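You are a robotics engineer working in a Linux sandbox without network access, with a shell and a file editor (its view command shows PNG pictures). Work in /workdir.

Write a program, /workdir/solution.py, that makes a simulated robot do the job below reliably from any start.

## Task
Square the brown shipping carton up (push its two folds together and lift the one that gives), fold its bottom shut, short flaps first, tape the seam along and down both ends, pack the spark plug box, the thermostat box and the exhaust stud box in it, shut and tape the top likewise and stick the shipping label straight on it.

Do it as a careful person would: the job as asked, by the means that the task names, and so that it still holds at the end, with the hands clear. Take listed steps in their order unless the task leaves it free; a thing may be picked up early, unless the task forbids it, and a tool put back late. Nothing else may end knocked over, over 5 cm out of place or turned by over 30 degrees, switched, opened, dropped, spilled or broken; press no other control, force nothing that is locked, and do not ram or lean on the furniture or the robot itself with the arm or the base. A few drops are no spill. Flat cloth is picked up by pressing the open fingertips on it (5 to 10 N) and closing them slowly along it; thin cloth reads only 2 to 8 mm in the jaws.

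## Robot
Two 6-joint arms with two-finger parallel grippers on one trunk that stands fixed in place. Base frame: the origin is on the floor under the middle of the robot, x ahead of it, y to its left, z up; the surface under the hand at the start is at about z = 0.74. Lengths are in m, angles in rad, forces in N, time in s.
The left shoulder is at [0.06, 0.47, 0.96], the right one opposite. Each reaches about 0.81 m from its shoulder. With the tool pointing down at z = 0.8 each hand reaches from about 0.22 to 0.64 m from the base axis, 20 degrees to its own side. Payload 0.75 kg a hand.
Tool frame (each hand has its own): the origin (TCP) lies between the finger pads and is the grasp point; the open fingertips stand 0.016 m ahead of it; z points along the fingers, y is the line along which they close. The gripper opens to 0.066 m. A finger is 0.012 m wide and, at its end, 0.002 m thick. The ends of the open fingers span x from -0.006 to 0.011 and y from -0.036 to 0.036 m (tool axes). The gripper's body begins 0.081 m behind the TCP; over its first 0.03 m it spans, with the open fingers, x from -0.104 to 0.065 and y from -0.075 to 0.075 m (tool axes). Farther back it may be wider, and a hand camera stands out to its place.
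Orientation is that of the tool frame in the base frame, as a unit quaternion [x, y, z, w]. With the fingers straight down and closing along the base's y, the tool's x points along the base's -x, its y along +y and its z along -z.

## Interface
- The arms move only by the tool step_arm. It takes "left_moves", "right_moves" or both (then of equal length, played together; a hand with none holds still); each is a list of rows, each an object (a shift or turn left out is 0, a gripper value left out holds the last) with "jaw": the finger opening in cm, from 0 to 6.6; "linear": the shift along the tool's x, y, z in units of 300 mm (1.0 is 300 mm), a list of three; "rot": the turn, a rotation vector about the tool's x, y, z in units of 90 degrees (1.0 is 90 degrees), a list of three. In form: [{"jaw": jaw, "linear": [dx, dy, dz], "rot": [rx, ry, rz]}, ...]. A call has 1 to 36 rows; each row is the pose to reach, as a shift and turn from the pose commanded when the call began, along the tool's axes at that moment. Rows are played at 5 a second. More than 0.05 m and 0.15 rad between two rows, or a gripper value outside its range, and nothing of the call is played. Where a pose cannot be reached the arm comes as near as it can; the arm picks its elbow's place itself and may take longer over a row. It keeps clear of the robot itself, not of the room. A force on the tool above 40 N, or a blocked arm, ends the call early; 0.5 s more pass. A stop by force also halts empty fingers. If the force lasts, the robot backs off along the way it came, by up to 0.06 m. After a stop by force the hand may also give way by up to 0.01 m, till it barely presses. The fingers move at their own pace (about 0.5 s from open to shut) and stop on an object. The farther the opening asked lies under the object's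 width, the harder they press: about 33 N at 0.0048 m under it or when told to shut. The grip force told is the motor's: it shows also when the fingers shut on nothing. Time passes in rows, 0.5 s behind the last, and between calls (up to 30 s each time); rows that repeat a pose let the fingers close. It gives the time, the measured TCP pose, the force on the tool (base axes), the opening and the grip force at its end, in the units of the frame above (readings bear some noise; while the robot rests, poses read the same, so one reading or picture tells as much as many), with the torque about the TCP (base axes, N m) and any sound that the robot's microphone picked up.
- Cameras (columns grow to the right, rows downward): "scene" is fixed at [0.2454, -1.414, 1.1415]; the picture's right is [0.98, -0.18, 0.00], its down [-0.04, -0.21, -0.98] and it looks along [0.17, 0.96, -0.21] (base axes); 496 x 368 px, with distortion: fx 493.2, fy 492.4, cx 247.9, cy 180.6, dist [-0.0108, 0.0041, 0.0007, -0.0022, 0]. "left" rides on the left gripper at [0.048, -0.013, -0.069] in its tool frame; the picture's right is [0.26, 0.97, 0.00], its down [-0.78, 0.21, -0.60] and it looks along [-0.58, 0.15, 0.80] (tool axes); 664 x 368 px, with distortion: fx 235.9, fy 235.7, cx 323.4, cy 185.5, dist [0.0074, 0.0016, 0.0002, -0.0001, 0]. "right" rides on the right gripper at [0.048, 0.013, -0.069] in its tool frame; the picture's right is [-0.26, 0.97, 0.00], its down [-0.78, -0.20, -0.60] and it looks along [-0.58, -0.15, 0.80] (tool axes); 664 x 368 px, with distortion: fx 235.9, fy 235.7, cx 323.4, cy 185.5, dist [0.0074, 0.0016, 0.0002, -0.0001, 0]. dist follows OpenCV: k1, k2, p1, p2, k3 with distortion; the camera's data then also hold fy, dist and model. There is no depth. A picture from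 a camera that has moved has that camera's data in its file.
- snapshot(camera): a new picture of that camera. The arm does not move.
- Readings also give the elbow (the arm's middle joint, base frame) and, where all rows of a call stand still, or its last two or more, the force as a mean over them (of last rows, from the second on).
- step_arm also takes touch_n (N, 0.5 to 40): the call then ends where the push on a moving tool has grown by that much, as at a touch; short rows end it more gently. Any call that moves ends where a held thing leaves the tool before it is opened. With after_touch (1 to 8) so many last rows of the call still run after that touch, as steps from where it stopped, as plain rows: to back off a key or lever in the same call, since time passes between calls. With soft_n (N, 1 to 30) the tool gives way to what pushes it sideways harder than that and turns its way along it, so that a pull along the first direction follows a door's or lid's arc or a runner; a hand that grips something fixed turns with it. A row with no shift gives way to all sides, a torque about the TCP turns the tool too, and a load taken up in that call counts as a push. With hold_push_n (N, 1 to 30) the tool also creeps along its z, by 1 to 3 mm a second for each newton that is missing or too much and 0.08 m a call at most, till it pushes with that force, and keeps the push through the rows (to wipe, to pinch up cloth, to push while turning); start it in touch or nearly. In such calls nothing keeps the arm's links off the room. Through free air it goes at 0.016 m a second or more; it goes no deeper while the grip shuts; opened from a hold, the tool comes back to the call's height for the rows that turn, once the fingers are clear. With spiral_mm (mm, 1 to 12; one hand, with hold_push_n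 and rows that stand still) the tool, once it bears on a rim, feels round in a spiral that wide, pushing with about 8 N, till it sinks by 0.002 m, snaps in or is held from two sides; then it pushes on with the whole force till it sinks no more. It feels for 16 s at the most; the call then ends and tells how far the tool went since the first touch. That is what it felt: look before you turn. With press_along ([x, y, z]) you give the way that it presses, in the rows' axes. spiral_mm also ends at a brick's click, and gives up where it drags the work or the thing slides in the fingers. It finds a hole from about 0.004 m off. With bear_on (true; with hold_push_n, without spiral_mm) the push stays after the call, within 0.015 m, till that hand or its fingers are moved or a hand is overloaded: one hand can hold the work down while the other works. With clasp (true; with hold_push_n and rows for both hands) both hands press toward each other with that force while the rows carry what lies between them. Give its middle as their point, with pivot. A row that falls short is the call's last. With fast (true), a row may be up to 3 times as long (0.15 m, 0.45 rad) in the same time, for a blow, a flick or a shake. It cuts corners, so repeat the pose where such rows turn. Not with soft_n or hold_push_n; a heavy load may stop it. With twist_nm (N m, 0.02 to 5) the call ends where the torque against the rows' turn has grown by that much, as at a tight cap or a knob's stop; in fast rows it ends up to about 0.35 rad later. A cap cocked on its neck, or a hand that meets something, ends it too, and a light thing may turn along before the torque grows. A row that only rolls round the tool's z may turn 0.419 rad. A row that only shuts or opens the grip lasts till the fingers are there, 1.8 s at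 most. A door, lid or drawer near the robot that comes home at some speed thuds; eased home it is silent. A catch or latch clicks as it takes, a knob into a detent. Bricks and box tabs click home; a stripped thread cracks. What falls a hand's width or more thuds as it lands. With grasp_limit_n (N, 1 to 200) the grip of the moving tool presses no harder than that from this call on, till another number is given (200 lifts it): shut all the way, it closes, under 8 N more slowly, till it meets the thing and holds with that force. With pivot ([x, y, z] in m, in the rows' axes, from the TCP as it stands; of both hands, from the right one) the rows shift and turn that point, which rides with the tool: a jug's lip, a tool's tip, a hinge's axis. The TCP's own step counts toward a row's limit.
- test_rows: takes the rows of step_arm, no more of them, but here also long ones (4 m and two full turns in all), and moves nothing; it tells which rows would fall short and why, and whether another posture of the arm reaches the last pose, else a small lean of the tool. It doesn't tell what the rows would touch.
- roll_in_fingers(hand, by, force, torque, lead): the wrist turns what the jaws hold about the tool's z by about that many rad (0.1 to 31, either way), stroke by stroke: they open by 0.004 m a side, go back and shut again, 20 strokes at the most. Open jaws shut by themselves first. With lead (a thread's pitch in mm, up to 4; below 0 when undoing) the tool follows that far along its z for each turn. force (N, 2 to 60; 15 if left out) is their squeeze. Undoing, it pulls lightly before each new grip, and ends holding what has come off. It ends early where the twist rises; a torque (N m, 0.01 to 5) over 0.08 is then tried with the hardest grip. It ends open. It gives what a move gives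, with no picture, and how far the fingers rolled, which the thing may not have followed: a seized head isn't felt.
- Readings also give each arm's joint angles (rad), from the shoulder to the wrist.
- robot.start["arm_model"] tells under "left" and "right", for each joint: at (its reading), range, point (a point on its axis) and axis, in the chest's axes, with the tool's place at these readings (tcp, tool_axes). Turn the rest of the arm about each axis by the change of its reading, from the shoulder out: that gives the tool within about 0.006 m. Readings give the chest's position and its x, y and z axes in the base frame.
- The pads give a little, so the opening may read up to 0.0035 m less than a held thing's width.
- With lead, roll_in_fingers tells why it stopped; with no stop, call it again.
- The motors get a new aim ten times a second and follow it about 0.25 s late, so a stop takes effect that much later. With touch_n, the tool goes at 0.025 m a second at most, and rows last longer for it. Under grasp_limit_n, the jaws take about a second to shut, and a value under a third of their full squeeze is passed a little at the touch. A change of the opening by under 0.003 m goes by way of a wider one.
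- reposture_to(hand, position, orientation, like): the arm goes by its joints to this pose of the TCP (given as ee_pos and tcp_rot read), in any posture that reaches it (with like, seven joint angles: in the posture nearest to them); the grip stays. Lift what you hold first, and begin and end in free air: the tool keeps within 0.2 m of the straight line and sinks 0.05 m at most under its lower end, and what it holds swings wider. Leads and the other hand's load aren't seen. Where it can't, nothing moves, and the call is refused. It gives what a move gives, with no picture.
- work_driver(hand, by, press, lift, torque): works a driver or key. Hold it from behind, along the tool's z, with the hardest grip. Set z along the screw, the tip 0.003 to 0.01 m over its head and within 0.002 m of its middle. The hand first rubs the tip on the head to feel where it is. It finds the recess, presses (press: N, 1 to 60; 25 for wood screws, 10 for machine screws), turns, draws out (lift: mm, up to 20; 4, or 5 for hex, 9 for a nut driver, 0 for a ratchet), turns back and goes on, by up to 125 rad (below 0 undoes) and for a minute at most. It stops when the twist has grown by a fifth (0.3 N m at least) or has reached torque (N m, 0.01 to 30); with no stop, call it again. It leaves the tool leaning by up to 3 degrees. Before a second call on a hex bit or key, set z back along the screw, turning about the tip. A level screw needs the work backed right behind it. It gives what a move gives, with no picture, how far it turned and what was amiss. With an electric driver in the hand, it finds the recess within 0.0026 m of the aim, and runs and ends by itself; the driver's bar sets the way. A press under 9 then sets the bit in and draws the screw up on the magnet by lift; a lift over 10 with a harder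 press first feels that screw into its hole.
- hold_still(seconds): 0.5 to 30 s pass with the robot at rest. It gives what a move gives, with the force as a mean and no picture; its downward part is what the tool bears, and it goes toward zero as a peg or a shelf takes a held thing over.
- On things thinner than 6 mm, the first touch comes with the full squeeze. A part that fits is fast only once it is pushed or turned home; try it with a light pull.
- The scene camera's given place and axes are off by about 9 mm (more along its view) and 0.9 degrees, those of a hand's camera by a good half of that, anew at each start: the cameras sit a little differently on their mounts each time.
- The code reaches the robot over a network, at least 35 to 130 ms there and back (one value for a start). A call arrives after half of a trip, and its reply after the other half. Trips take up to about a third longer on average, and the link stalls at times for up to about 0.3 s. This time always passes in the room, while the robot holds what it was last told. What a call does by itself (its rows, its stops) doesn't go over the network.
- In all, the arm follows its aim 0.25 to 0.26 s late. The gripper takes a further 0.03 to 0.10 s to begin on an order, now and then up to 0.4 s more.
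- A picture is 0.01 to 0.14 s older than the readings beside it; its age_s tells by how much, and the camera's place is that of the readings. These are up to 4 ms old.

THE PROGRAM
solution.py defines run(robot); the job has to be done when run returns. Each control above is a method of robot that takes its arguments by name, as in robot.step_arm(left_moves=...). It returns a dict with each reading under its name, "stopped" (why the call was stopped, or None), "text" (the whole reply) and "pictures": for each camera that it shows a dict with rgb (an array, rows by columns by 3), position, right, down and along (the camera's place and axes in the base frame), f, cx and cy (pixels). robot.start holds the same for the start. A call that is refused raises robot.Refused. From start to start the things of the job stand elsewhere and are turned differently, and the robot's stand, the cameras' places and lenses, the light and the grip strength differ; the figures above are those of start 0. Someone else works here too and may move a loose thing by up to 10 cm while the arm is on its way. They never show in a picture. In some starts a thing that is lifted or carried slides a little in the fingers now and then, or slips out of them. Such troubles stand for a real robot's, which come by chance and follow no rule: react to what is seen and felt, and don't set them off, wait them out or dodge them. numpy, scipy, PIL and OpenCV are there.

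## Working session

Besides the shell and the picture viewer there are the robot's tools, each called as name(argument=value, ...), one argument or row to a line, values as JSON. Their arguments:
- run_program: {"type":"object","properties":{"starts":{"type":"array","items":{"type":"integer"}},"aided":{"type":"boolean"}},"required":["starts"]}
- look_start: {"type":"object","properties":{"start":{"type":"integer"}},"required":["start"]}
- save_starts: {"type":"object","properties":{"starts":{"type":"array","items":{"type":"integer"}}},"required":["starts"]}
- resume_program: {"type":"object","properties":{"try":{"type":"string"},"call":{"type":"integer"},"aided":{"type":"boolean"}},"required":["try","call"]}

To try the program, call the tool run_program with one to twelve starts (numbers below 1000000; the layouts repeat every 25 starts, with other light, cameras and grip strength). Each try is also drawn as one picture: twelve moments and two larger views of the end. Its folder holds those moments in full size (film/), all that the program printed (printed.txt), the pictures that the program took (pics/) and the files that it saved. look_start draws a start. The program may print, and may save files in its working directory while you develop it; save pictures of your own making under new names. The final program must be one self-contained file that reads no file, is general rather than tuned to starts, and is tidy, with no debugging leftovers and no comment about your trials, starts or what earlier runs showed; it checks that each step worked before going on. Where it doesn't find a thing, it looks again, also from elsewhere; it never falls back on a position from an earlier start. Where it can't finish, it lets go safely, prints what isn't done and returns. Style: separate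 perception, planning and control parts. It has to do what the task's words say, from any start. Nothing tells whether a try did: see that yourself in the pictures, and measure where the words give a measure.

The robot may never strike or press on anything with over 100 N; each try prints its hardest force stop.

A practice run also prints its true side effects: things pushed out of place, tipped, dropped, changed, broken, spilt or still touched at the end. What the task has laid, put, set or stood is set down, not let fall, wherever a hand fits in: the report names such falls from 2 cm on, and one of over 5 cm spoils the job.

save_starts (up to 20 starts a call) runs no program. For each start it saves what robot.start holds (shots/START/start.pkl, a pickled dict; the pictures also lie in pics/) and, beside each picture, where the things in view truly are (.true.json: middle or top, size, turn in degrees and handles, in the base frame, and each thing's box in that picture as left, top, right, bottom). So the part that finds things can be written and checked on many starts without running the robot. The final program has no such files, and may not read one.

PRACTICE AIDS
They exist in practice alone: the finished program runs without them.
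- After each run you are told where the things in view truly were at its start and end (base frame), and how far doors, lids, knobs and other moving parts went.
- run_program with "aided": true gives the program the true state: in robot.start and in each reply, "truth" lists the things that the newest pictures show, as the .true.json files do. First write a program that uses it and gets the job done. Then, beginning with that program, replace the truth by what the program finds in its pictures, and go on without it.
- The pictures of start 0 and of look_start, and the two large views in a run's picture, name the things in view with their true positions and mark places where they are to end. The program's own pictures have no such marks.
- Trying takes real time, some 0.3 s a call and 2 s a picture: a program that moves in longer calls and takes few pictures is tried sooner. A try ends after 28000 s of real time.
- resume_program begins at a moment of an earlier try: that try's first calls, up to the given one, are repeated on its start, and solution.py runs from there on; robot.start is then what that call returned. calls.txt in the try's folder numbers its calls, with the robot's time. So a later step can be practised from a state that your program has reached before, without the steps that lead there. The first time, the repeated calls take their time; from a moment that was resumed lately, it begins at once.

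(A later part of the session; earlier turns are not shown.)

```bash
cd /workdir && cat src/m_ctrl.py; cat dev/harness.py dev/truth.py dev/lib.py
```

```text
# =============================================================================
# Control
# =============================================================================

ROW_TIME, ROWS_A_CALL = 0.2, 36
FAST, BRISK, SLOW, CREEP = 0.2, 0.12, 0.06, 0.025
TURN_RADIUS, LEAST_BEND = 0.3, 0.07


class Blocked(Failure):
    """A move was stopped or fell short."""


class Arm:
    """One arm's aim and the command that leads its soft, sticking joints there."""

    def __init__(self, name, start):
        self.name = name
        self.chain = Chain(name, start)
        self.read(start)
        self.jaw = JAW_OPEN
        self.let_go()
        self.lead = np.array([[-2.5, -50, -7, -3, -3.5, -2], [2.5, 11, 7, 3, 3.5, 2]]) * 1e-3
        self.sent = self.read_pose
        self.aim_where_it_is()

    def read(self, reply):
        self.reading = six(reply[self.name + "_joint angles"])
        self.read_pose = Pose(reply[self.name + "_ee_pos"], Rotation.from_quat(reply[self.name + "_tcp_rot"]).as_matrix())
        self.force = np.array(reply[self.name + "_wrist_force"])
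        self.opening = reply[self.name + "_gripper_width"]

    def aim_where_it_is(self):
        self.queued = self.sent
        self.goal = self.reading.copy()
        self.sense = np.zeros(6)

    @property
    def pose(self):
        return self.chain.tool(self.reading + self.chain.errors[:6])

    @property
    def joints(self):
        return self.goal + self.chain.errors[:6]

    @property
    def aim(self):
        return self.chain.tool(self.joints)

    @property
    def lag(self):
        return self.aim.p - self.pose.p

    @property
    def loaded(self):
        return len(self.load.rows) > 0

    @property
    def has_lost_hold(self):
        return self.held_width is not None and self.opening < self.held_width / 2

    def let_go(self):
        self.load, self.held_width = Spheres(), None

    def row(self, pose, jaw):
        step = self.sent.inverse() @ pose
        return {"jaw": round(100 * jaw, 3), "linear": (step.p / 0.3).tolist(), "rot": (rot_vector(step.R) / (90 * DEG)).tolist()}

    def _lead_scale(self):
        """Lifting the shoulder takes the more lead the farther out the wrist is."""
        scale = np.ones((2, 6))
        scale[0, 1] = np.hypot(*(self.chain.links(self.goal)[1] - self.chain.shoulder)[:2])
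        return scale

    def command(self, joints):
        """Take these joint angles as the aim; gives the pose to command for them."""
        goal = joints - self.chain.errors[:6]
        self.sense = np.clip(self.sense + (goal - self.goal) / 0.0012, -1, 1)
        self.goal = goal
        back, forth = self.lead * self._lead_scale()
        return self.chain.tool(goal + back + (forth - back) * (self.sense + 1) / 2) - self.chain.errors[12:]

    def learn(self, gain):
        """After a move in free air, adapt the leads to how far the joints have stayed behind."""
        behind, scale = np.clip(self.goal - self.reading, -0.03, 0.03), self._lead_scale()
        for j in np.flatnonzero(np.abs(self.sense) > 0.9):
            way = int(self.sense[j] > 0)
            self.lead[way, j] += gain * behind[j] / scale[way, j]
            if j > 2:
                self.lead[1 - way, j] += 0.7 * gain * behind[j]

    @property
    def bend(self):
        return np.sign(self.joints[4])

    def track(self, path):
        """A path as a function from its share to joint angles. It is a Route, a Pose to reach in a straight line,
        a list of such Poses, or a function from the share to a Pose, which is joined from the present aim."""
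        if isinstance(path, Route):
            return path
        if isinstance(path, (Pose, list)):
            path = polyline([self.aim] + (path if isinstance(path, list) else [path]))
        bend, offset = self.bend, self.aim.p - path(0).p
        return lambda share: self.reach(path(share) + (1 - share) * offset, bend)

    def reach(self, pose, bend):
        """Joint angles for a pose; where the wrist would pass a limit, the tool is turned a little about the vertical."""
        for turn in sorted(range(-6, 7), key=abs):
            joints = self.chain.solve(Pose(pose.p, rot_z(turn * DEG) @ pose.R), bend)
            if joints is not None and np.abs(joints - self.joints).max() < 250 * DEG:
                return joints
        raise Failure(f"the {self.name} arm cannot reach {np.round(pose.p, 3)}")

    def ready_for(self, poses, bend=None):
        """Joint angles for the first pose, in a posture from which the further ones can follow."""
        if not bend or self.chain.ease(poses, bend) == -np.inf:
            ease, bend = self.chain.best_bend(poses, self.bend)
            if ease == -np.inf:
                raise Failure(f"the {self.name} arm cannot work at {np.round(poses[0].p, 3)}")
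        return self.chain.solve(poses[0], bend)


class Controller:
    """Plays paths of true tool poses on the robot and takes its pictures."""

    def __init__(self, robot):
        self.robot = robot
        self.left, self.right = self.arms = [Arm(name, robot.start) for name in ("left", "right")]
        self.rows = []
        self.heard = ""

    def _call(self, control, **arguments):
        try:
            reply = control(**arguments)
        except self.robot.Refused as refusal:
            self.halt()
            raise Failure(str(refusal)) from None
        for arm in self.arms:
            arm.read(reply)
        self.heard += str(reply.get("heard", ""))
        return reply

    def halt(self):
        self.rows = []
        for arm in self.arms:
            arm.aim_where_it_is()

    def look(self, arm):
        self.play()
        return View(self.robot.snapshot(camera=arm.name)["pictures"][arm.name], arm.chain, arm.reading)

    def queue(self, paths, speed=BRISK, jaws=None):
        """Add rows for paths that run together, {arm: path}, easing in and out."""
        tracks = {arm: arm.track(path) for arm, path in paths.items()}
        shares = np.linspace(0, 1, 49)
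        steps = np.full(48, 1e-9)
        for arm, track in tracks.items():
            joints = np.array([track(share) for share in shares])
            if np.abs(np.diff(np.vstack([arm.joints, joints]), axis=0)).max() > 0.7:
                raise Failure(f"the {arm.name} wrist would have to flip")
            poses = [arm.chain.tool(q) for q in joints]
            steps = np.max([steps, [stride(a, b) for a, b in zip(poses, poses[1:])],
                            0.15 * np.abs(np.diff(joints, axis=0)).max(1)], 0)
        marks = np.concatenate([[0], np.cumsum(steps)])
        count = int(np.ceil(marks[-1] / (speed * ROW_TIME))) + (2 if marks[-1] > 0.012 else 0)
        pace = np.minimum(1, np.minimum(np.arange(1, count + 1) / 2, np.arange(count, 0, -1) ** 1.5 / 6))
        for arm, jaw in (jaws or {}).items():
            arm.jaw = jaw
        for share in np.interp(np.cumsum(pace) / pace.sum() * marks[-1], marks, shares):
            self._add_row({arm: self._command(arm, track(share)) for arm, track in tracks.items()})

    def _command(self, arm, joints):
        """Rows cannot take the wrist through its straight position, so it hops over that."""
        bend = joints[4] - arm.chain.errors[4]
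        joints[4] += np.copysign(max(abs(bend), LEAST_BEND), bend) - bend
        if bend * arm.goal[4] < 0:
            self._reposture(arm, joints)
        return arm.command(joints)

    def _reposture(self, arm, joints):
        self.play()
        pose = arm.sent = arm.queued = arm.command(joints)
        self._call(self.robot.reposture_to, hand=arm.name, position=pose.p.tolist(), like=np.insert(arm.goal, 2, 0).tolist(),
                   orientation=Rotation.from_matrix(pose.R).as_quat().tolist())

    def _add_row(self, commands):
        gaps = [arm.queued.gap(pose) for arm, pose in commands.items()]
        parts = 1 + int(max([max(shift / 0.049, turn / 0.148) for shift, turn in gaps], default=0))
        for k in range(parts, 0, -1):
            for arm, pose in commands.items():
                arm.queued = arm.queued.toward(pose, 1 / k)
            self.rows.append([(arm.queued, arm.jaw) for arm in self.arms])

    def play(self, **options):
        """Play the queued rows. Where the robot wrongly takes a thing to have left a hand, they go on."""
        while self.rows:
            rows = self.rows[:ROWS_A_CALL]
            moves = {arm.name + "_moves": [arm.row(*row) for row in column] for arm, column in zip(self.arms, zip(*rows))}
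            reply = self._call(self.robot.step_arm, **moves, **options)
            stop = reply["stopped"] or ""
            for arm, (pose, _) in zip(self.arms, rows[-1]):
                arm.sent = arm.read_pose if stop else pose
            slip = re.search(r"row (\d+).*left the tool", stop)
            del self.rows[:max(1, int(slip[1]) - 1) if slip else ROWS_A_CALL]
            troubles = [stop] if stop and not slip else [reply[key] for key in reply if "out of reach" in key]
            for arm in self.arms:
                if arm.has_lost_hold:
                    arm.let_go()
                    troubles.append(f"the {arm.name} hand has lost its hold")
            if any(troubles):
                self.halt()
                raise Blocked(troubles[-1])

    def move(self, paths, speed=BRISK, jaws=None, **options):
        self.queue(paths, speed, jaws)
        self.play(**options)

    def travel(self, paths, speed=FAST, jaws=None, within=None):
        """A move through free air; with a tolerance, it is corrected until the tools are within it."""
        self.move(paths, speed, jaws)
        for _ in range(3):
            for arm in paths:
                arm.learn(0.8 if within else 0.4)
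            paths = [arm for arm in paths if within and arm.pose.gap(arm.aim)[0] > within]
            if not paths:
                break
            for arm in paths:
                behind = arm.goal - arm.reading
                arm.sense = np.where(np.abs(behind) > 0.002, np.sign(behind), arm.sense)
            self._add_row({arm: arm.command(arm.joints) for arm in paths})
            self.play()

    def press(self, paths, rounds, speed=SLOW):
        """A move against a load. The aim keeps its lead on the path, and gains as much as the tool stays behind."""
        leads = {arm: arm.aim.p - path(0).p for arm, path in paths.items()}
        self.move({arm: lambda share, arm=arm: paths[arm](share) + leads[arm] for arm in paths}, speed)
        for _ in range(rounds):
            self.move({arm: path(1) + np.clip(arm.lag, -0.025, 0.025) for arm, path in paths.items()}, CREEP)

    def grip(self, arm, jaw):
        """Set the fingers' opening, which lets go of what they hold."""
        arm.jaw = jaw
        arm.let_go()
        self._add_row({})
        self._add_row({})
        self.play()

    def seize(self, arm, what, width, within, jaw):
        """Shut the fingers on a thing of this width; if they miss it, they open again to jaw."""
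        self.grip(arm, 0.0)
        if abs(arm.opening - width) > within:
            self.grip(arm, jaw)
            raise Failure(f"the fingers missed the {what}")
        arm.held_width = width


class Pilot(Controller):
    """Takes the hands from place to place, round the things of the world."""

    def __init__(self, robot, world):
        super().__init__(robot)
        self.world = world

    def go(self, ways, speed=FAST, jaws=None, within=None, bend=None):
        """Bring each arm to the first of its poses, {arm: poses}, in a posture that suits them all."""
        for arm, jaw in (jaws or {}).items():
            arm.jaw = jaw
        goals = {arm: arm.ready_for(poses, bend) for arm, poses in ways.items()}
        for stage in plan_routes(self.arms, goals, self.world.obstacles()):
            self.travel(stage, speed, within=within)

    def begin(self, ways, speed=FAST, jaws=None, within=None, bend=None):
        """Like go, with an idle arm taken out of the way."""
        self.go({**{arm: [rest_pose(arm.chain)] for arm in self.arms}, **ways}, speed, jaws, within, bend)

    def retreat(self, arms, back, up):
        """Draw the tools back along their axes and up, or as much of that as they can."""
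        for share in (1, 0.6, 0.3):
            goals = {arm: arm.aim + share * (up * EZ - back * arm.aim.R[:, 2]) for arm in arms}
            if all(arm.chain.ease([arm.aim, goal], arm.bend) > -np.inf for arm, goal in goals.items()):
                return self.move(goals)

    def touch_table(self, poses):
        """Lower the fingertips onto the table at these poses; gives how much higher than planned each met it."""
        self.travel({arm: pose + 0.014 * EZ for arm, pose in poses.items()}, BRISK, within=0.001)
        self.move({arm: pose - 0.005 * EZ for arm, pose in poses.items()}, CREEP)
        return [(arm.pose.p - pose.p)[2] for arm, pose in poses.items()]

    def clasp(self, plan, squeeze):
        """Close both hands on a thing until together they stay this far behind their aims; gives the aims' gap."""
        self.travel({arm: plan.clasp(arm, 0, 0.012) + 0.008 * EZ for arm in self.arms}, BRISK, within=0.002)
        self.queue({arm: plan.clasp(arm, 0, 0.01) for arm in self.arms}, SLOW)
        inward, gap = unit(plan.clasp(self.left, 0, 0).p - plan.clasp(self.left, 0, 0.01).p), 0.003 - squeeze / 2
        for _ in range(6):
            self.move({arm: plan.clasp(arm, 0, gap) for arm in self.arms}, CREEP)
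            missing = squeeze - (self.left.lag - self.right.lag) @ inward
            if abs(missing) < 0.0025:
                return gap
            gap -= missing / 2
        raise Failure("the carton is not between the hands")

# ---- development harness ----
import pickle, os, builtins, traceback, sys, time, types
np.set_printoptions(precision=4, suppress=True, linewidth=220)
_out = open('out.txt', 'a')
class Spy:
    def __init__(s, robot):
        s._r = robot; s.start = robot.start; s.Refused = robot.Refused; s.n = 0; s.log = []; s.last = robot.start; s.T = {}; s.t = robot.start.get('time_s', 0)
        s.upd(robot.start)
    def upd(s, r):
        for x in r.get('truth', []): s.T[x['name'].replace('brown shipping ', '').replace('carton ', '')] = dict(x, n=s.n)
    def __getattr__(s, name):
        def call(**k):
            r = getattr(s._r, name)(**k); s.n += 1; s.upd(r)
            if 'time_s' in r: s.last = r; s.t = r['time_s']
            for key, v in r.items():
                if (key not in s.start or key == 'heard') and key not in ('taken', 'stops so far', 'truth') and 'allow a turn' not in key and 'mean' not in key: note('!!', key, str(v)[:110]) if str(v).replace('rip','').strip(', ') else 0
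            e = dict(n=s.n, kind=name, r=r, state={k: v for k, v in s.last.items() if k not in ('truth', 'pictures', 'text')}, args=k)
            if JOB: e['aim'] = {a.name: a.joints for a in JOB.arms}; e['errors'] = {a.name: a.chain.errors.copy() for a in JOB.arms}; e['white'] = {a.name: a.chain.white for a in JOB.arms}
            s.log.append(e)
            return r
        return call
JOB = SPY = None
import re
def note(*a): builtins.print('[%d %.0fs]' % (SPY.n, SPY.t), re.sub(r'(?<=\S) +', ' ', re.sub(r'array|np.float64|\.(?=[ \],])|(?<=\[) +', '', ' '.join(map(str, a)))), file=_out, flush=True)
def where(): return '<'.join('%s:%d'%(f.name,f.lineno) for f in traceback.extract_tb(sys.exc_info()[2])[:0:-1])
def scene(): JOB.pilot.play(); SPY.snapshot(camera='scene')
def _mm(v): return ','.join('%d'%round(x*1e3) for x in v)
def _dg(v): return ','.join('%d'%round(x/DEG) for x in np.ravel(v))
def _fresh(k): return k in SPY.T and SPY.T[k]['n']==SPY.n
def _perr(P,Q,per=2*np.pi): return 'None' if P is None else _mm((P.p-Q.p)[:2])+',%.1f'%(wrap(P.yaw-Q.yaw,per)/DEG)
def _pl(P): return '(%s %s)'%(_mm(P.p),_dg(P.yaw))
def _tgun(): g=SPY.T['red tape gun'];return on_table(*g['centre'][:2],g['yaw']*DEG,.029)@Pose((.1425,-.053,0))
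def _hgun(P):
    g=SPY.T['red tape gun'];c,h=np.array(g['centre']),np.array(g['handles'][0]);a=P.R@unit((.0934,.017,0));b=unit(c-h)
    RR=rot(np.cross(a,b))@P.R;return Pose((c+h)/2-RR@vec(-.1425-.0467,.053-.0085,0),RR)
def _TK():
    K=upright(true_carton());K.old='' if any(v['n']==SPY.n and 'now' in v for v in SPY.T.values()) else 'OLD';return K
def _ks(K): return '%s%s t%s sk%s fl %s'%(K.old,_pl(K.pose),_dg(np.arccos(np.clip(K.pose.R[2,2],-1,1))),_dg(K.skew),_dg(K.flaps[0]))
def probe(kind,*a):
    if not SPY.T: return note(kind,*[x if not isinstance(x,Pose) else _pl(x) for x in a if not isinstance(x,(Manoeuvre,Block))],_pl(JOB.world.carton.pose),*([_dg(JOB.world.carton.flaps[0])] if kind=='carton' else [_mm(a[0].top.local((JOB.right.pose@a[0].grip.inverse()).p)),_mm(JOB.right.force@a[0].top.R/1e3)] if kind=='roller' else ['%s lag %s F %s'%(x.name[0],_mm(x.lag),_mm(x.force/1e3)) for x in JOB.arms] if kind=='state' else []))
    try: _probe(kind,*a)
    except Exception as e: note(kind,'probe?',repr(e)[:60])
def _probe(kind,*a):
    J=JOB;W=J.world;T=SPY.T
    if kind=='survey':
        t=T['label feeder'];K=_TK()
        note('survey flat',_pl(K.pose),_perr(W.carton.pose,K.pose),'gun',_perr(W.gun,_tgun()),'feeder',_perr(W.feeder,on_table(*t['centre'][:2],(t['yaw']+90)*DEG)),*[_perr(W.goods[n].pose,true_box(n).pose,np.pi) for n in GOODS],'st',*map(_pl,(J.squaring_station,J.folding_station,J.taping_station)))
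    elif kind=='flat': K=_TK();note('flat',_ks(K),'err',_perr(W.carton.pose,K.pose))
    elif kind=='carton': K=_TK();C=W.carton;note('carton',_ks(K),'err',_perr(C.pose,K.pose),'sk',_dg(C.skew-K.skew),'fl',_dg(C.flaps[0]-K.flaps[0]),'mm %.3f'%a[0])
    elif kind in GOODS:
        b=a[0] if a else W.goods[kind];t=true_box(kind);note(kind[:5],'' if _fresh(kind) else 'OLD',_pl(t.pose),'tilt',T[kind]['tilt'],'err',_perr(b and b.pose,t.pose,np.pi),*(['in',_mm(_TK().pose.local(t.pose.p))] if a[1:] else []))
    elif kind=='gun': note('gun err',_perr(W.gun,_tgun()))
    elif kind=='held gun': G=_hgun(a[1]);note('held gun','' if _fresh('red tape gun') else 'OLD','true',_mm(a[1].local(G.p)),'seen',a[0] and _mm(a[1].local(a[0].p)))
    elif kind=='roller':
        p=a[0];K=_TK();P=J.right.pose@p.grip.inverse();G=_hgun(P);S=K.top
        note('roll',_mm(np.array(a[1])/1e3),K.old,'K',_mm(p.top.local(S.p)),'' if _fresh('red tape gun') else 'OLD','true',_mm(S.local(G.p)),'read',_mm(p.top.local(P.p)),'lean',_dg(np.arcsin((G.R[:,0]@S.R)[:2])),'F',_mm(J.right.force@S.R/1e3),'fl',_dg(K.flaps[0,::2]))
    elif kind=='label':
        t=T['shipping label'];P=Pose(t['centre'],rot_z((t['yaw']+90)*DEG));note('label',_pl(P),'tilt',t['tilt'],'err',_perr(a[0],P,np.pi),*(['on carton',_mm(_TK().top.local(P.p)),_dg(wrap(P.yaw-_TK().pose.yaw,np.pi))] if a[1:] else []))
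    elif kind=='state': note(*a,_ks(_TK()),*['%s lag %s F %s'%(x.name[0],_mm(x.lag),_mm(x.force/1e3)) for x in J.arms])
    else: note(kind,*a)
class _P(pickle.Pickler):
    def persistent_id(s, o):
        if o is SPY: return 'spy'
        if isinstance(o, (type, types.FunctionType)) and globals().get(o.__name__) is o and o.__module__ == Pose.__module__: return 'g:' + o.__name__
class _U(pickle.Unpickler):
    def persistent_load(s, i): return SPY if i == 'spy' else globals()[i[2:]]
def checkpoint(name):
    JOB.pilot.play()
    if SPY.log and SPY.log[-1]['kind'] == 'snapshot': SPY.hold_still(seconds=0.5)
    with open('ck_%s.pkl' % name, 'wb') as f: _P(f).dump((JOB, SPY.n, SPY.T))
    note('CHECKPOINT', name, SPY.t)
def run(robot):
    global JOB, SPY
    SPY = Spy(robot); first = 0
    if robot.start.get('time_s', 1) > 0:
        d, first = min(((abs(t - robot.start['time_s']), d, k) for d, k, t in RESUME))[1:]
        JOB, SPY.n, SPY.T = _U(open('/workdir/runs/%s/ck_%s.pkl' % (d, first), 'rb')).load(); first += 1
    else: JOB = Job(SPY)
    try:
        for k, (what, step) in list(enumerate(JOB.steps()))[first:LAST + 1]:
            t = time.process_time(); JOB.insist(step)
            note('DONE', what, 'cpu', round(time.process_time() - t), time.strftime('%T')); checkpoint(k)
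        if LAST>=14: JOB.leave()
        builtins.print('ok', LAST)
    except Exception:
        note('Traceback', where(), repr(sys.exc_info()[1])); builtins.print(k, repr(sys.exc_info()[1])[:90])
        for c in ('scene', 'left', 'right'): SPY.snapshot(camera=c)
    finally:
        pickle.dump(SPY.log, open('log.pkl', 'wb'))
WN=['front','right','back','left']
def true_carton(T=None):
    T=T or SPY.T
    n=max(v.get('n',0) for k,v in T.items() if 'now' in v)
    w=max((T[k] for k in('right wall','left wall','back wall') if k in T),key=lambda v:v.get('n',0))
    sk=(180-w['now'] if 'back' in w['name'] else w['now'])*DEG
    fl=[[T.get(f'{s} {e} flap',{'now':0})['now']*DEG for s in WN] for e in('bottom','top')]
    K=Carton(Pose(),sk,fl);names=['carton','right wall','back wall','left wall']+[f'{s} {e} flap' for e in('bottom','top') for s in WN]
    A,B=[],[]
    for i,(nm,b) in enumerate(zip(names,K.panels())):
        if nm in T and T[nm].get('n',0)==n:
            A.append(b.pose.p);B.append(T[nm]['centre'])
            if i>3:A.append(K.flap(i%4,i//4-1).p);B.append(T[nm]['pivot'])
            elif i:A.append(K.wall(i)((-(WIDTH if i%2 else LENGTH)/2,0,0)));B.append(T[nm]['pivot'])
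    A,B=np.array(A),np.array(B);U,_,V=np.linalg.svd((B-B.mean(0)).T@(A-A.mean(0)));R=U@np.diag([1,1,np.linalg.det(U@V)])@V
    K.pose=Pose(B.mean(0)-R@A.mean(0),R);K.err=np.abs(K.pose(A)-B).max();return K
def upright(K):
    if K.pose.R[2,2]<-.7:K=Carton(K.pose@Pose(R=rot_x(np.pi)),np.pi-K.skew,K.flaps[::-1][:,[2,1,0,3]])
    return K
def true_box(name,T=None):
    t=(T or SPY.T)[name];return Block(Pose(t['centre'],rot_z(t['yaw']*DEG)),t['size'])
import pickle,glob,sys,os,time
sys.path.insert(0,'/workdir')
from mont import mont
exec(compile(''.join(open(f).read() for f in sorted(glob.glob('/workdir/src/*.py'))),'/workdir/solution.py','exec'))
np.set_printoptions(precision=4,suppress=True,linewidth=220)
def note(*a):print(*a)
START=pickle.load(open('/workdir/shots/0/start.pkl','rb'))
CH={h:Chain(h,START) for h in('left','right')};LC,RC=CH['left'],CH['right']
def rundir(d):return sorted(glob.glob(f'/workdir/runs/{d}*'))[0] if not os.path.isdir(f'/workdir/runs/{d}') else f'/workdir/runs/{d}'
def load(d):return pickle.load(open(rundir(d)+'/log.pkl','rb'))
def truth(r):return {x['name'].replace('brown shipping ','').replace('carton ',''):x for x in r.get('truth',[])}
class Fixed:
    white=None;name='scene'
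    def __init__(s,p):
        U,_,V=np.linalg.svd(np.c_[p['right'],p['down'],p['along']]);s.P=Pose(p['position'],U@V);s.white=vec(0.03,-.15)
    def camera(s,r,e=None):return s.P
def views(d,scene=False):
    L=load(d);ch={h:Chain(h,START) for h in CH};o=[];T={}
    for h in ch:ch[h].errors=np.r_[L[-1]['errors'][h],0,0,0][:15];ch[h].white=L[-1]['white'][h]
    for e in L:
        T={**T,**{k:dict(x,n=e['n']) for k,x in truth(e['r']).items()}}
        for h,p in e['r']['pictures'].items():
            if h=='scene' and not scene:continue
            v=View(p,Fixed(p),None) if h=='scene' else View(p,ch[h],six(e['state'][h+'_joint angles']))
            v.n=e['n'];v.T=T;v.state=e['state'];v.raw=p['rgb'];v.chains=ch;o.append(v)
    return o
def img(v,s=1,g=.8):return cv2.resize((255*(v.raw[...,::-1]/255.)**g).astype(np.uint8),None,fx=s,fy=s,interpolation=cv2.INTER_CUBIC)
def draw(im,v,P,col=(0,0,255),closed=True,pose=None):
    s=im.shape[1]/v.size[0];cv2.polylines(im,[np.round(np.clip((v.project(P,pose)+.5)*s-.5,-1e4,1e4)*16).astype(np.int32)],closed,col,1,cv2.LINE_AA,4)
def drawblock(im,v,b,col=(0,0,255)):
    c=b.corners
    for f in([0,1,3,2],[4,5,7,6],[0,1,5,4],[2,3,7,6]):draw(im,v,c[f],col)
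exec(open('/workdir/dev/truth.py').read())
def feas(ch,poses):
    o=[]
    for b in(1,-1):
        Q=[ch.solve(p,b) for p in poses]
        if any(q is None for q in Q):o.append('%d: fail %s'%(b,''.join('x' if q is None else '.' for q in Q)));continue
        Q=np.array(Q);sp=[np.linalg.norm(ch.links(q)[1]-ch.shoulder) for q in Q]
        o.append('%d: span %.2f-%.2f '%(b,min(sp),max(sp))+' '.join('%d..%d'%(a,c) for a,c in zip(Q.min(0)[3:]/DEG,Q.max(0)[3:]/DEG))+' jump %d'%(np.abs(np.diff(Q,axis=0)).max()/DEG if len(Q)>1 else 0))
    return ' | '.join(o)
def steps(d):
    T={}
    for e in load(d):
        T={**T,**{k:dict(x,n=e['n']) for k,x in truth(e['r']).items()}};e['T']=T
        e['tool']={h:CH[h].tool(six(e['state'][h+'_joint angles'])+e['errors'][h][:6])+np.r_[e['errors'][h],0,0,0][12:15] for h in CH}
        yield e
def crop(v,P,half=.1,size=330,blocks=(),pts=()):
    c=v.project(P);z=v.pose.local(P)[2];s=size/2/(half*v.focal[0]/z);M=np.float32([[s,0,size/2-s*c[0]],[0,s,size/2-s*c[1]]])
    im=cv2.warpAffine(img(v,1,.7),M,(size,size),flags=cv2.INTER_CUBIC)
    f=lambda X:np.round(np.clip(v.project(X)*s+M[:,2],-3e3,3e3)*16).astype(np.int32)
    for b in blocks:
        for k in([0,1,3,2],[4,5,7,6],[0,1,5,4],[2,3,7,6]):cv2.polylines(im,[f(b.corners[k])],True,(0,255,0),1,cv2.LINE_AA,4)
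    for p in pts:cv2.polylines(im,[cv2.convexHull(f(p))],True,(255,0,0),1,cv2.LINE_AA,4)
    return im
def views43(s,true=False):
    V=views('043_start%d'%s);TR={(s,h):x for s,h,x,q in pickle.load(open('/tmp/cal2.pkl','rb'))}
    for c,e in zip(V[0].chains.values(),pickle.load(open('/tmp/cal3.pkl','rb'))[s]):c.errors=TR[s,c.name] if true else e
    return V
def perr(P,Q,per=2*np.pi):return None if P is None else '%d,%d,%.1f'%(*((P.p-Q.p)[:2]*1e3).round(),wrap(P.yaw-Q.yaw,per)/DEG)
def pmap(f,it):
    from multiprocessing import Pool
    cv2.setNumThreads(0);return Pool(2).map(f,it,1)
def true_feeder(T):t=T['label feeder'];return on_table(*t['centre'][:2],(t['yaw']+90)*DEG)
def table_gun(T):g=T['red tape gun'];return on_table(*g['centre'][:2],g['yaw']*DEG,.029)@Pose((.1425,-.053,0))
import json
def start_truth(s):
    T={}
    for f in glob.glob('/workdir/shots/%d/pics/*.true.json'%s):
        j=json.load(open(f));j=j if isinstance(j,list) else next(v for v in j.values() if isinstance(v,list))
        T.update(truth({'truth':j}))
    return T
class _U(pickle.Unpickler):
    def persistent_load(s,i):return None if i=='spy' else globals()[i[2:]]
def job_at(d,k):return _U(open(rundir(d)+'/ck_%d.pkl'%k,'rb')).load()[0]
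```

```bash
cd /workdir && cat src/a_head.py src/a_shape.py src/n_look.py
```

```text
"""Erect, tape, pack, close and label a shipping carton with two arms.

Parts: geometry and kinematics, perception, planning, control, and the job's steps.
Lengths are in metres and angles in radians, in the robot's base frame.
"""
import re
from contextlib import suppress
from functools import cached_property, lru_cache, partial
from itertools import islice, pairwise, product

import cv2
import numpy as np
from scipy.ndimage import binary_fill_holes, map_coordinates
from scipy.optimize import least_squares
from scipy.sparse.csgraph import dijkstra
from scipy.spatial.transform import Rotation

# =============================================================================
# Geometry
# =============================================================================

DEG = np.pi / 180
EX, EY, EZ = np.eye(3)
TABLE = 0.74

# The carton: inside length and width, board, the creases' distance from its middle, flaps.
LENGTH, WIDTH, BOARD = 0.22, 0.15, 0.0035
LONG_CREASE, SHORT_CREASE, FLAP, SLOT = 0.0507, 0.0468, 0.0763, 0.003


def vec(*values):
    return np.array(values, float)


def unit(v):
    v = np.asarray(v, float)
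    return v / np.linalg.norm(v)


def wrap(angle, period=2 * np.pi):
    return (angle + period / 2) % period - period / 2


def rot_x(a):
    c, s = np.cos(a), np.sin(a)
    return np.array([[1, 0, 0], [0, c, -s], [0, s, c]])


def rot_y(a):
    c, s = np.cos(a), np.sin(a)
    return np.array([[c, 0, s], [0, 1, 0], [-s, 0, c]])


def rot_z(a):
    c, s = np.cos(a), np.sin(a)
    return np.array([[c, -s, 0], [s, c, 0], [0, 0, 1]])


def rot(vector):
    return cv2.Rodrigues(np.array(vector, float))[0]


def rot_vector(matrix):
    return Rotation.from_matrix(matrix).as_rotvec()


def axes(z, x=None, y=None):
    """The frame with this z whose x (or y) is nearest to the one given."""
    z = unit(z)
    y = unit(np.cross(z, np.cross(y, z) if x is None else x))
    return np.column_stack([np.cross(y, z), y, z])


def heading(v):
    return np.arctan2(v[1], v[0])


def direction(azimuth, dip=0.0):
    return vec(np.cos(azimuth) * np.cos(dip), np.sin(azimuth) * np.cos(dip), -np.sin(dip))


class Pose:
    """A rigid placement; calling it maps local points to the outer frame."""

    def __init__(self, p=(0, 0, 0), R=None):
        self.p = np.array(p, float)
        self.R = np.eye(3) if R is None else R

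    def __call__(self, points):
        return np.asarray(points, float) @ self.R.T + self.p

    def __matmul__(self, other):
        return Pose(self(other.p), self.R @ other.R)

    def __add__(self, shift):
        return Pose(self.p + shift, self.R)

    def __sub__(self, shift):
        return Pose(self.p - shift, self.R)

    def inverse(self):
        return Pose(-self.p @ self.R, self.R.T)

    def local(self, points):
        return (np.asarray(points, float) - self.p) @ self.R

    def toward(self, other, share):
        turn = rot_vector(self.R.T @ other.R)
        return Pose(self.p + share * (other.p - self.p), self.R @ rot(share * turn))

    def gap(self, other):
        cosine = (np.trace(self.R.T @ other.R) - 1) / 2
        return np.linalg.norm(other.p - self.p), np.arccos(np.clip(cosine, -1, 1))

    @property
    def yaw(self):
        return heading(self.R[:, 0])


def on_table(x, y, yaw, height=0.0):
    return Pose((x, y, TABLE + height), rot_z(yaw))


def stride(a, b):
    shift, turn = a.gap(b)
    return max(shift, turn * TURN_RADIUS)


def polyline(poses):
    marks = np.cumsum([0] + [stride(a, b) + 1e-9 for a, b in zip(poses, poses[1:])])

    def path(share):
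        at = np.interp(share * marks[-1], marks, np.arange(len(poses)))
        k = min(int(at), len(poses) - 2)
        return poses[k].toward(poses[k + 1], at - k)
    return path


def span(function, start, end):
    """The path along which a function's argument goes from start to end."""
    return lambda share: function(start + share * (end - start))


class Failure(Exception):
    """A step of the job could not be done."""


CUBE = np.mgrid[0:2, 0:2, 0:2].reshape(3, -1).T - 0.5
CUBE_EDGES = np.array([p for p in product((-3, -1, 1, 3), repeat=3) if np.abs(p).sum() > 6]) / 6


class Block:
    """A cuboid: the pose of its middle and its size."""

    def __init__(self, pose, size):
        self.pose, self.size = pose, np.array(size, float)

    @property
    def corners(self):
        return self.pose(CUBE * self.size)

    @property
    def edges(self):
        return self.pose(CUBE_EDGES * self.size)

    def at(self, pose):
        return Block(pose @ self.pose, self.size)

    @property
    def spheres(self):
        """Spheres that roughly fill it."""
        radius = np.clip(self.size.min() / 2, 0.002, 0.01)
        steps = [np.linspace(-1, 1, int(np.ceil(side / 0.035)) + (side > 0.01)) * max(0, side / 2 - radius) for side in self.size]
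        return Spheres([(*point, radius) for point in product(*steps)]).at(self.pose)

    def hides(self, eye, points):
        """Whether it stands between the eye and each of the points."""
        start = self.pose.local(eye)
        run = self.pose.local(points) - start + 1e-12
        near, far = np.sort([(-self.size / 2 - start) / run, (self.size / 2 - start) / run], axis=0)
        return np.maximum(near.max(-1), 0) < np.minimum(far.min(-1), 0.97)

    def distance(self, points):
        out = np.abs(self.pose.local(points)) - self.size / 2
        return np.linalg.norm(np.maximum(out, 0), axis=-1) + np.minimum(out.max(-1), 0)


class Spheres:
    """Spheres, as rows of x, y, z and radius, that together cover a thing."""

    def __init__(self, *rows):
        self.rows = np.vstack([np.zeros((0, 4)), *rows])
        self.centres, self.radii = self.rows[:, :3], self.rows[:, 3]

    def at(self, pose):
        return Spheres(np.column_stack([pose(self.centres), self.radii]))

    def distance(self, points):
        return (np.linalg.norm(points[..., None, :] - self.centres, axis=-1) - self.radii).min(-1)

    def gaps(self, obstacles):
        return np.array([(obstacle.distance(self.centres) - self.radii).min() for obstacle in obstacles])


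def standing(place, size):
    return Block(on_table(*place, size[2] / 2), size)


def cylinder(x, y, radius, *heights):
    return np.array([vec(x, y, z) + radius * direction(a) for z in heights for a in np.arange(0, 360, 15) * DEG])


SHUT_FLAP = 75 * DEG


class Carton:
    """The carton about its middle: x along its length, z along the tube. Its walls 0 to 3 face -y, +x, +y and -x;
    skew is the angle between the first two, and flaps holds the folding angles at the +z end and at the -z end."""

    def __init__(self, pose, skew=np.pi / 2, flaps=np.zeros((2, 4))):
        self.pose, self.skew, self.flaps = pose, skew, np.array(flaps, float)

    def wall(self, k):
        """The middle of a wall's inner face: x along it, y inward, z along the tube."""
        across = vec(np.cos(self.skew), np.sin(self.skew), 0)
        middle = (-across * WIDTH, EX * LENGTH, across * WIDTH, -EX * LENGTH)[k] / 2
        return self.pose @ Pose(middle, rot_z(k // 2 * np.pi + k % 2 * self.skew))

    def flap(self, k, end=0, angle=None):
        """The middle of a flap's crease: x along it, y out of the flap's inner face, z toward its edge."""
        angle = self.flaps[end, k] if angle is None else angle
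        crease = Pose(EZ * (SHORT_CREASE if k % 2 else LONG_CREASE), rot_x(-angle))
        return self.wall(k) @ Pose(R=rot_y(np.pi * end)) @ crease

    def panels(self):
        """The four walls, then the flaps of both ends, as Blocks."""
        spans, heights = (LENGTH, WIDTH) * 2, (2 * LONG_CREASE, 2 * SHORT_CREASE) * 2
        walls = [Block(self.wall(k) @ Pose(-EY * BOARD / 2), (spans[k], BOARD, heights[k])) for k in range(4)]
        return walls + [Block(self.flap(k, end) @ Pose((0, -BOARD / 2, FLAP / 2)), (spans[k] - 2 * SLOT, BOARD, FLAP))
                        for end in (0, 1) for k in range(4)]

    def moved(self, pose):
        return Carton(pose, self.skew, self.flaps)

    def folded(self, short, long):
        return Carton(self.pose, self.skew, [(long, short) * 2, self.flaps[1]])

    def resting(self, gap=0.0):
        """Lowered or raised until it rests on the table."""
        return self.moved(self.pose + (TABLE + gap - min(panel.corners[:, 2].min() for panel in self.panels())) * EZ)

    def turned_over(self):
        """The same carton, described with its ends swapped."""
        return Carton(self.pose @ Pose(R=rot_x(np.pi)), np.pi - self.skew, self.flaps[::-1, [2, 1, 0, 3]])

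    @property
    def upright(self):
        return self.pose.R[2, 2] > 0.9

    @property
    def top(self):
        return self.pose @ Pose((LONG_CREASE + BOARD) * EZ)


def lying_carton(flat, skew):
    """The carton opened to this angle from where it lay flat."""
    return Carton(flat @ Pose((WIDTH / 2 * (np.cos(skew) - 1), 0, BOARD + WIDTH / 2 * np.sin(skew)), rot_x(np.pi / 2)), skew)


def flat_under(carton):
    """Where a carton that lies on its side would lie if it were flat."""
    return carton.pose @ lying_carton(Pose(), carton.skew).pose.inverse()


# =============================================================================
# Looking: the hands' cameras are brought to where they see what is wanted
# =============================================================================

class Lookout:
    """Takes the pictures that keep the World up to date."""

    def __init__(self, pilot, world):
        self.pilot, self.world = pilot, world
        self.left, self.right = self.arms = pilot.arms
        self.calibration = self.doubted_place = None
        self.in_doubt, self.foreseen = False, []

    def look_from(self, poses):
        self.pilot.go({arm: [pose] for arm, pose in poses.items()}, jaws={arm: JAW_OPEN for arm in poses if not arm.loaded})
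        return [self.pilot.look(arm) for arm in poses]

    def watch(self, target, arms, distance=0.33, azimuth=None, dip=68 * DEG):
        obstacles = self.world.obstacles() + [arm_spheres(arm, arm.joints) for arm in self.arms if arm not in arms]
        return self.look_from({arm: plan_view(arm, target, distance, obstacles, azimuth, dip) for arm in arms})

    def overview(self, roll=0.0):
        """Pictures of the whole table from above, left and right by turns."""
        return [view for y in (0.45, 0.2) for view in self.look_from(
            {arm: Pose((0.34, y * arm.chain.side - 0.07, 1.07), pointing(0, 104 * DEG, roll * arm.chain.side)) for arm in self.arms})]

    def search(self, what, find, views):
        """What a finder makes of these pictures or, failing that, of more that are taken all over the table."""
        places = [(self.left, 0.42, 0.28), (self.right, 0.45, -0.55), (self.left, 0.5, 0.05), (self.left, 0.3, 0.1),
                  (self.right, 0.5, -0.2), (self.right, 0.3, -0.2), (self.right, 0.45, 0.0)]
        found = find(views)
        while found is None and places:
            arm, x, y = places.pop(0)
            found = find(self.watch(vec(x, y, TABLE), [arm], dip=85 * DEG))
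        if found is None:
            raise Failure(f"the {what} is nowhere to be seen")
        return found

    def calibrate(self):
        """Fit the arms' errors to views of the flat carton; gives the views."""
        for roll in (0.0, 0.6, -0.6):
            self.calibration = calibration = Calibration([arm.chain for arm in self.arms])
            views = self.overview(roll)
            place = find_flat_carton(views[1::2])
            if place is None:
                continue
            calibration.places.append(place)
            for view in views[1:]:
                calibration.add(view)
            for arm in self.arms:
                target = vec(np.clip(place[0], 0.37, 0.46), max(place[1], -0.25) + 0.03 * arm.chain.side, TABLE)
                for pose in calibration_poses(arm.chain, target, 6):
                    self.pilot.begin({arm: [pose]})
                    views.append(self.pilot.look(arm))
                    calibration.add(views[-1])
                calibration.fingers.append(match_fingers([view for view in views if view.chain is arm.chain]))
            fits = calibration.solve()
            note("calibration", fits.round(2))
            good = [found.view.chain for (found, _), fit in zip(calibration.outlines, fits) if fit > 0.6]
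            if min(good.count(arm.chain) for arm in self.arms) >= 4:
                return views
        raise Failure("the flat carton is not seen well enough")

    def survey(self):
        world, views = self.world, self.calibrate()
        near = self.look_from({self.left: Pose((0.36, 0.22, 1.0), pointing(-20 * DEG, 100 * DEG)),
                               self.right: Pose((0.38, -0.52, 1.0), pointing(0, 108 * DEG))})
        views += near
        table = world.table = find_table(views)
        world.leaflet = find_leaflet(views, table)
        world.gun = self.search("tape gun", partial(find_gun, table=table), near[1:])
        world.feeder = self.search("label feeder", partial(find_feeder, table=table), views)
        for name in GOODS:
            world.goods[name] = self.search(name, partial(find_goods, name, table=table), views)
        world.carton = lying_carton(self.calibration.carton, 2 * DEG)

    def flat_carton(self, expected):
        """The pose of the flat carton, which should lie about as expected."""
        self.calibration.places.append(vec(*expected.p[:2], expected.yaw))
        self.world.carton = lying_carton(expected, 2 * DEG)
        flat = self.search("flat carton", lambda views: self.calibration.carton if self.calibration.relocate(views) else None,
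                           self.watch(expected.p, self.arms, 0.32, dip=72 * DEG))
        self.world.carton = lying_carton(flat, 2 * DEG)
        probe("flat")
        return flat

    def carton(self, expected):
        """The carton as it is now. It should be as expected, or else as it was or as foreseen."""
        world = self.world
        guesses = list(dict.fromkeys([expected, world.carton, *self.foreseen]))
        world.carton = expected
        for distance, dip, tolerance in ((0.35, 62, 0.075), (0.38, 72, 0.085), (0.36, 50, 0.1), (0.42, 62, 0.15)):
            target = world.carton.pose.p
            views = self.watch(target - 0.02 * EZ, self.arms, distance, dip=dip * DEG)
            found, mismatch = track_carton(views, guesses, world.gun, self.in_doubt)
            if mismatch < 0.3:
                world.carton = found
                guesses.append(found)
            probe("carton", mismatch)
            if mismatch < tolerance and np.linalg.norm(found.pose.p - target) < 0.06:
                self.in_doubt, self.foreseen = False, []
                return found
        raise Failure("the carton is not recognised")

    def known_carton(self):
        return self.carton(self.world.carton) if self.in_doubt else self.world.carton

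    def confirm_carton(self, arm):
        """A last look before the hands touch the carton, in case somebody has moved it.
        A place that has been doubted and found right is not doubted again."""
        carton = self.world.carton
        if self.doubted_place and stride(self.doubted_place, carton.pose) < 0.01:
            self.doubted_place = None
        elif carton_has_moved(self.pilot.look(arm), carton, self.world.gun):
            self.doubted_place = carton.pose
            raise Failure("the carton is not where it was")

    def goods(self, name):
        """One of the small boxes, looked at anew from close by."""
        place = self.world.goods[name].pose.p
        arm = min(self.arms, key=lambda arm: np.linalg.norm(arm.chain.shoulder - place) - 0.1 * arm.chain.side)
        box = self.search(name, partial(find_goods, name, table=self.world.table), self.watch(place, [arm], 0.25, dip=85 * DEG))
        self.world.goods[name] = box
        probe(name)
        return box

    def gun(self):
        """The tape gun on the table; if it has slipped out of the hand, it is looked for under that."""
        world, held = self.world, self.right.pose @ Taping.GRIP.inverse()
        world.gun = world.gun or on_table(*held.p[:2], held.yaw, GUN_HEIGHT)
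        views = self.watch(world.gun((-0.15, 0.04, 0)), [self.right], 0.3, azimuth=0.0, dip=104 * DEG)
        world.gun = self.search("tape gun", partial(find_gun, table=world.table), views)
        probe("gun")
        return world.gun

    def gun_in_hand(self, plan):
        """The tool's pose in the frame of the gun that it holds."""
        expected = self.right.pose @ plan.grip.inverse()
        views = self.watch(expected((-0.08, 0.04, 0)), [self.left], 0.3, azimuth=plan.top.yaw, dip=50 * DEG)
        gun = track_gun(views[0], expected)
        probe("held gun", gun, expected)
        return (gun or expected).inverse() @ self.right.pose

    def packed(self, name):
        """Whether one of the small boxes is in the carton."""
        carton = self.known_carton()
        return any(shows_in_carton(name, *self.watch(carton.pose.p, [self.left], 0.3, carton.pose.yaw, dip * DEG), carton)
                   for dip in (76, 66))

    def taped(self):
        """Whether tape runs along the whole upper seam and well down both ends."""
        carton = self.carton(self.world.carton)
        if carton.flaps[0].min() < SHUT_FLAP:
            return False
        obstacles, yaw = self.world.obstacles(), carton.pose.yaw
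        views = self.look_from({arm: plan_view(arm, carton.top((-0.1 * arm.chain.side, 0, -0.03)), 0.22, obstacles, azimuth, 60 * DEG)
                                for arm, azimuth in zip(self.arms, (yaw, yaw + np.pi - 0.4))})
        cover, tails = measure_tape(views, carton)
        note("TAPE", round(cover, 2), np.round(tails, 3))
        return cover > 0.85 and min(tails) > 0.025

    def label_on_feeder(self):
        """The pose of the label on the feeder, or None. The feeder is looked for anew if the label is not where it was."""
        world = self.world
        for distance, dip in ((0.24, 75), (0.3, 85), (0.22, 62)):
            views = self.watch(world.feeder(LABEL.pose.p), [self.left], distance, dip=dip * DEG)
            label = find_label(views, world.feeder @ LABEL.pose, 0.014)
            probe("label", label)
            if label:
                world.feeder = label @ LABEL.pose.inverse()
                return label
            world.feeder = self.search("label feeder", partial(find_feeder, table=world.table), views)
        return None

    def label_in_hand(self, plan):
        """The holder's pose in the frame of the label that it holds, as the presser sees it; or None."""
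        expected = plan.holder.pose @ plan.hold.inverse() @ plan.DROOP
        label = find_label([self.pilot.look(plan.presser)], expected, 0.04)
        probe("label", label)
        return label and label.inverse() @ expected @ plan.hold

    def label_on_carton(self, plan):
        """The label's pose beside the planned one."""
        for dip in (85, 70):
            label = find_label(self.watch(plan.spot.p, [plan.presser], 0.24, dip=dip * DEG), plan.spot, 0.03)
            probe("label", label, plan.spot)
            if label:
                return plan.spot.inverse() @ label
        raise Failure("the label is not seen on the carton")
```

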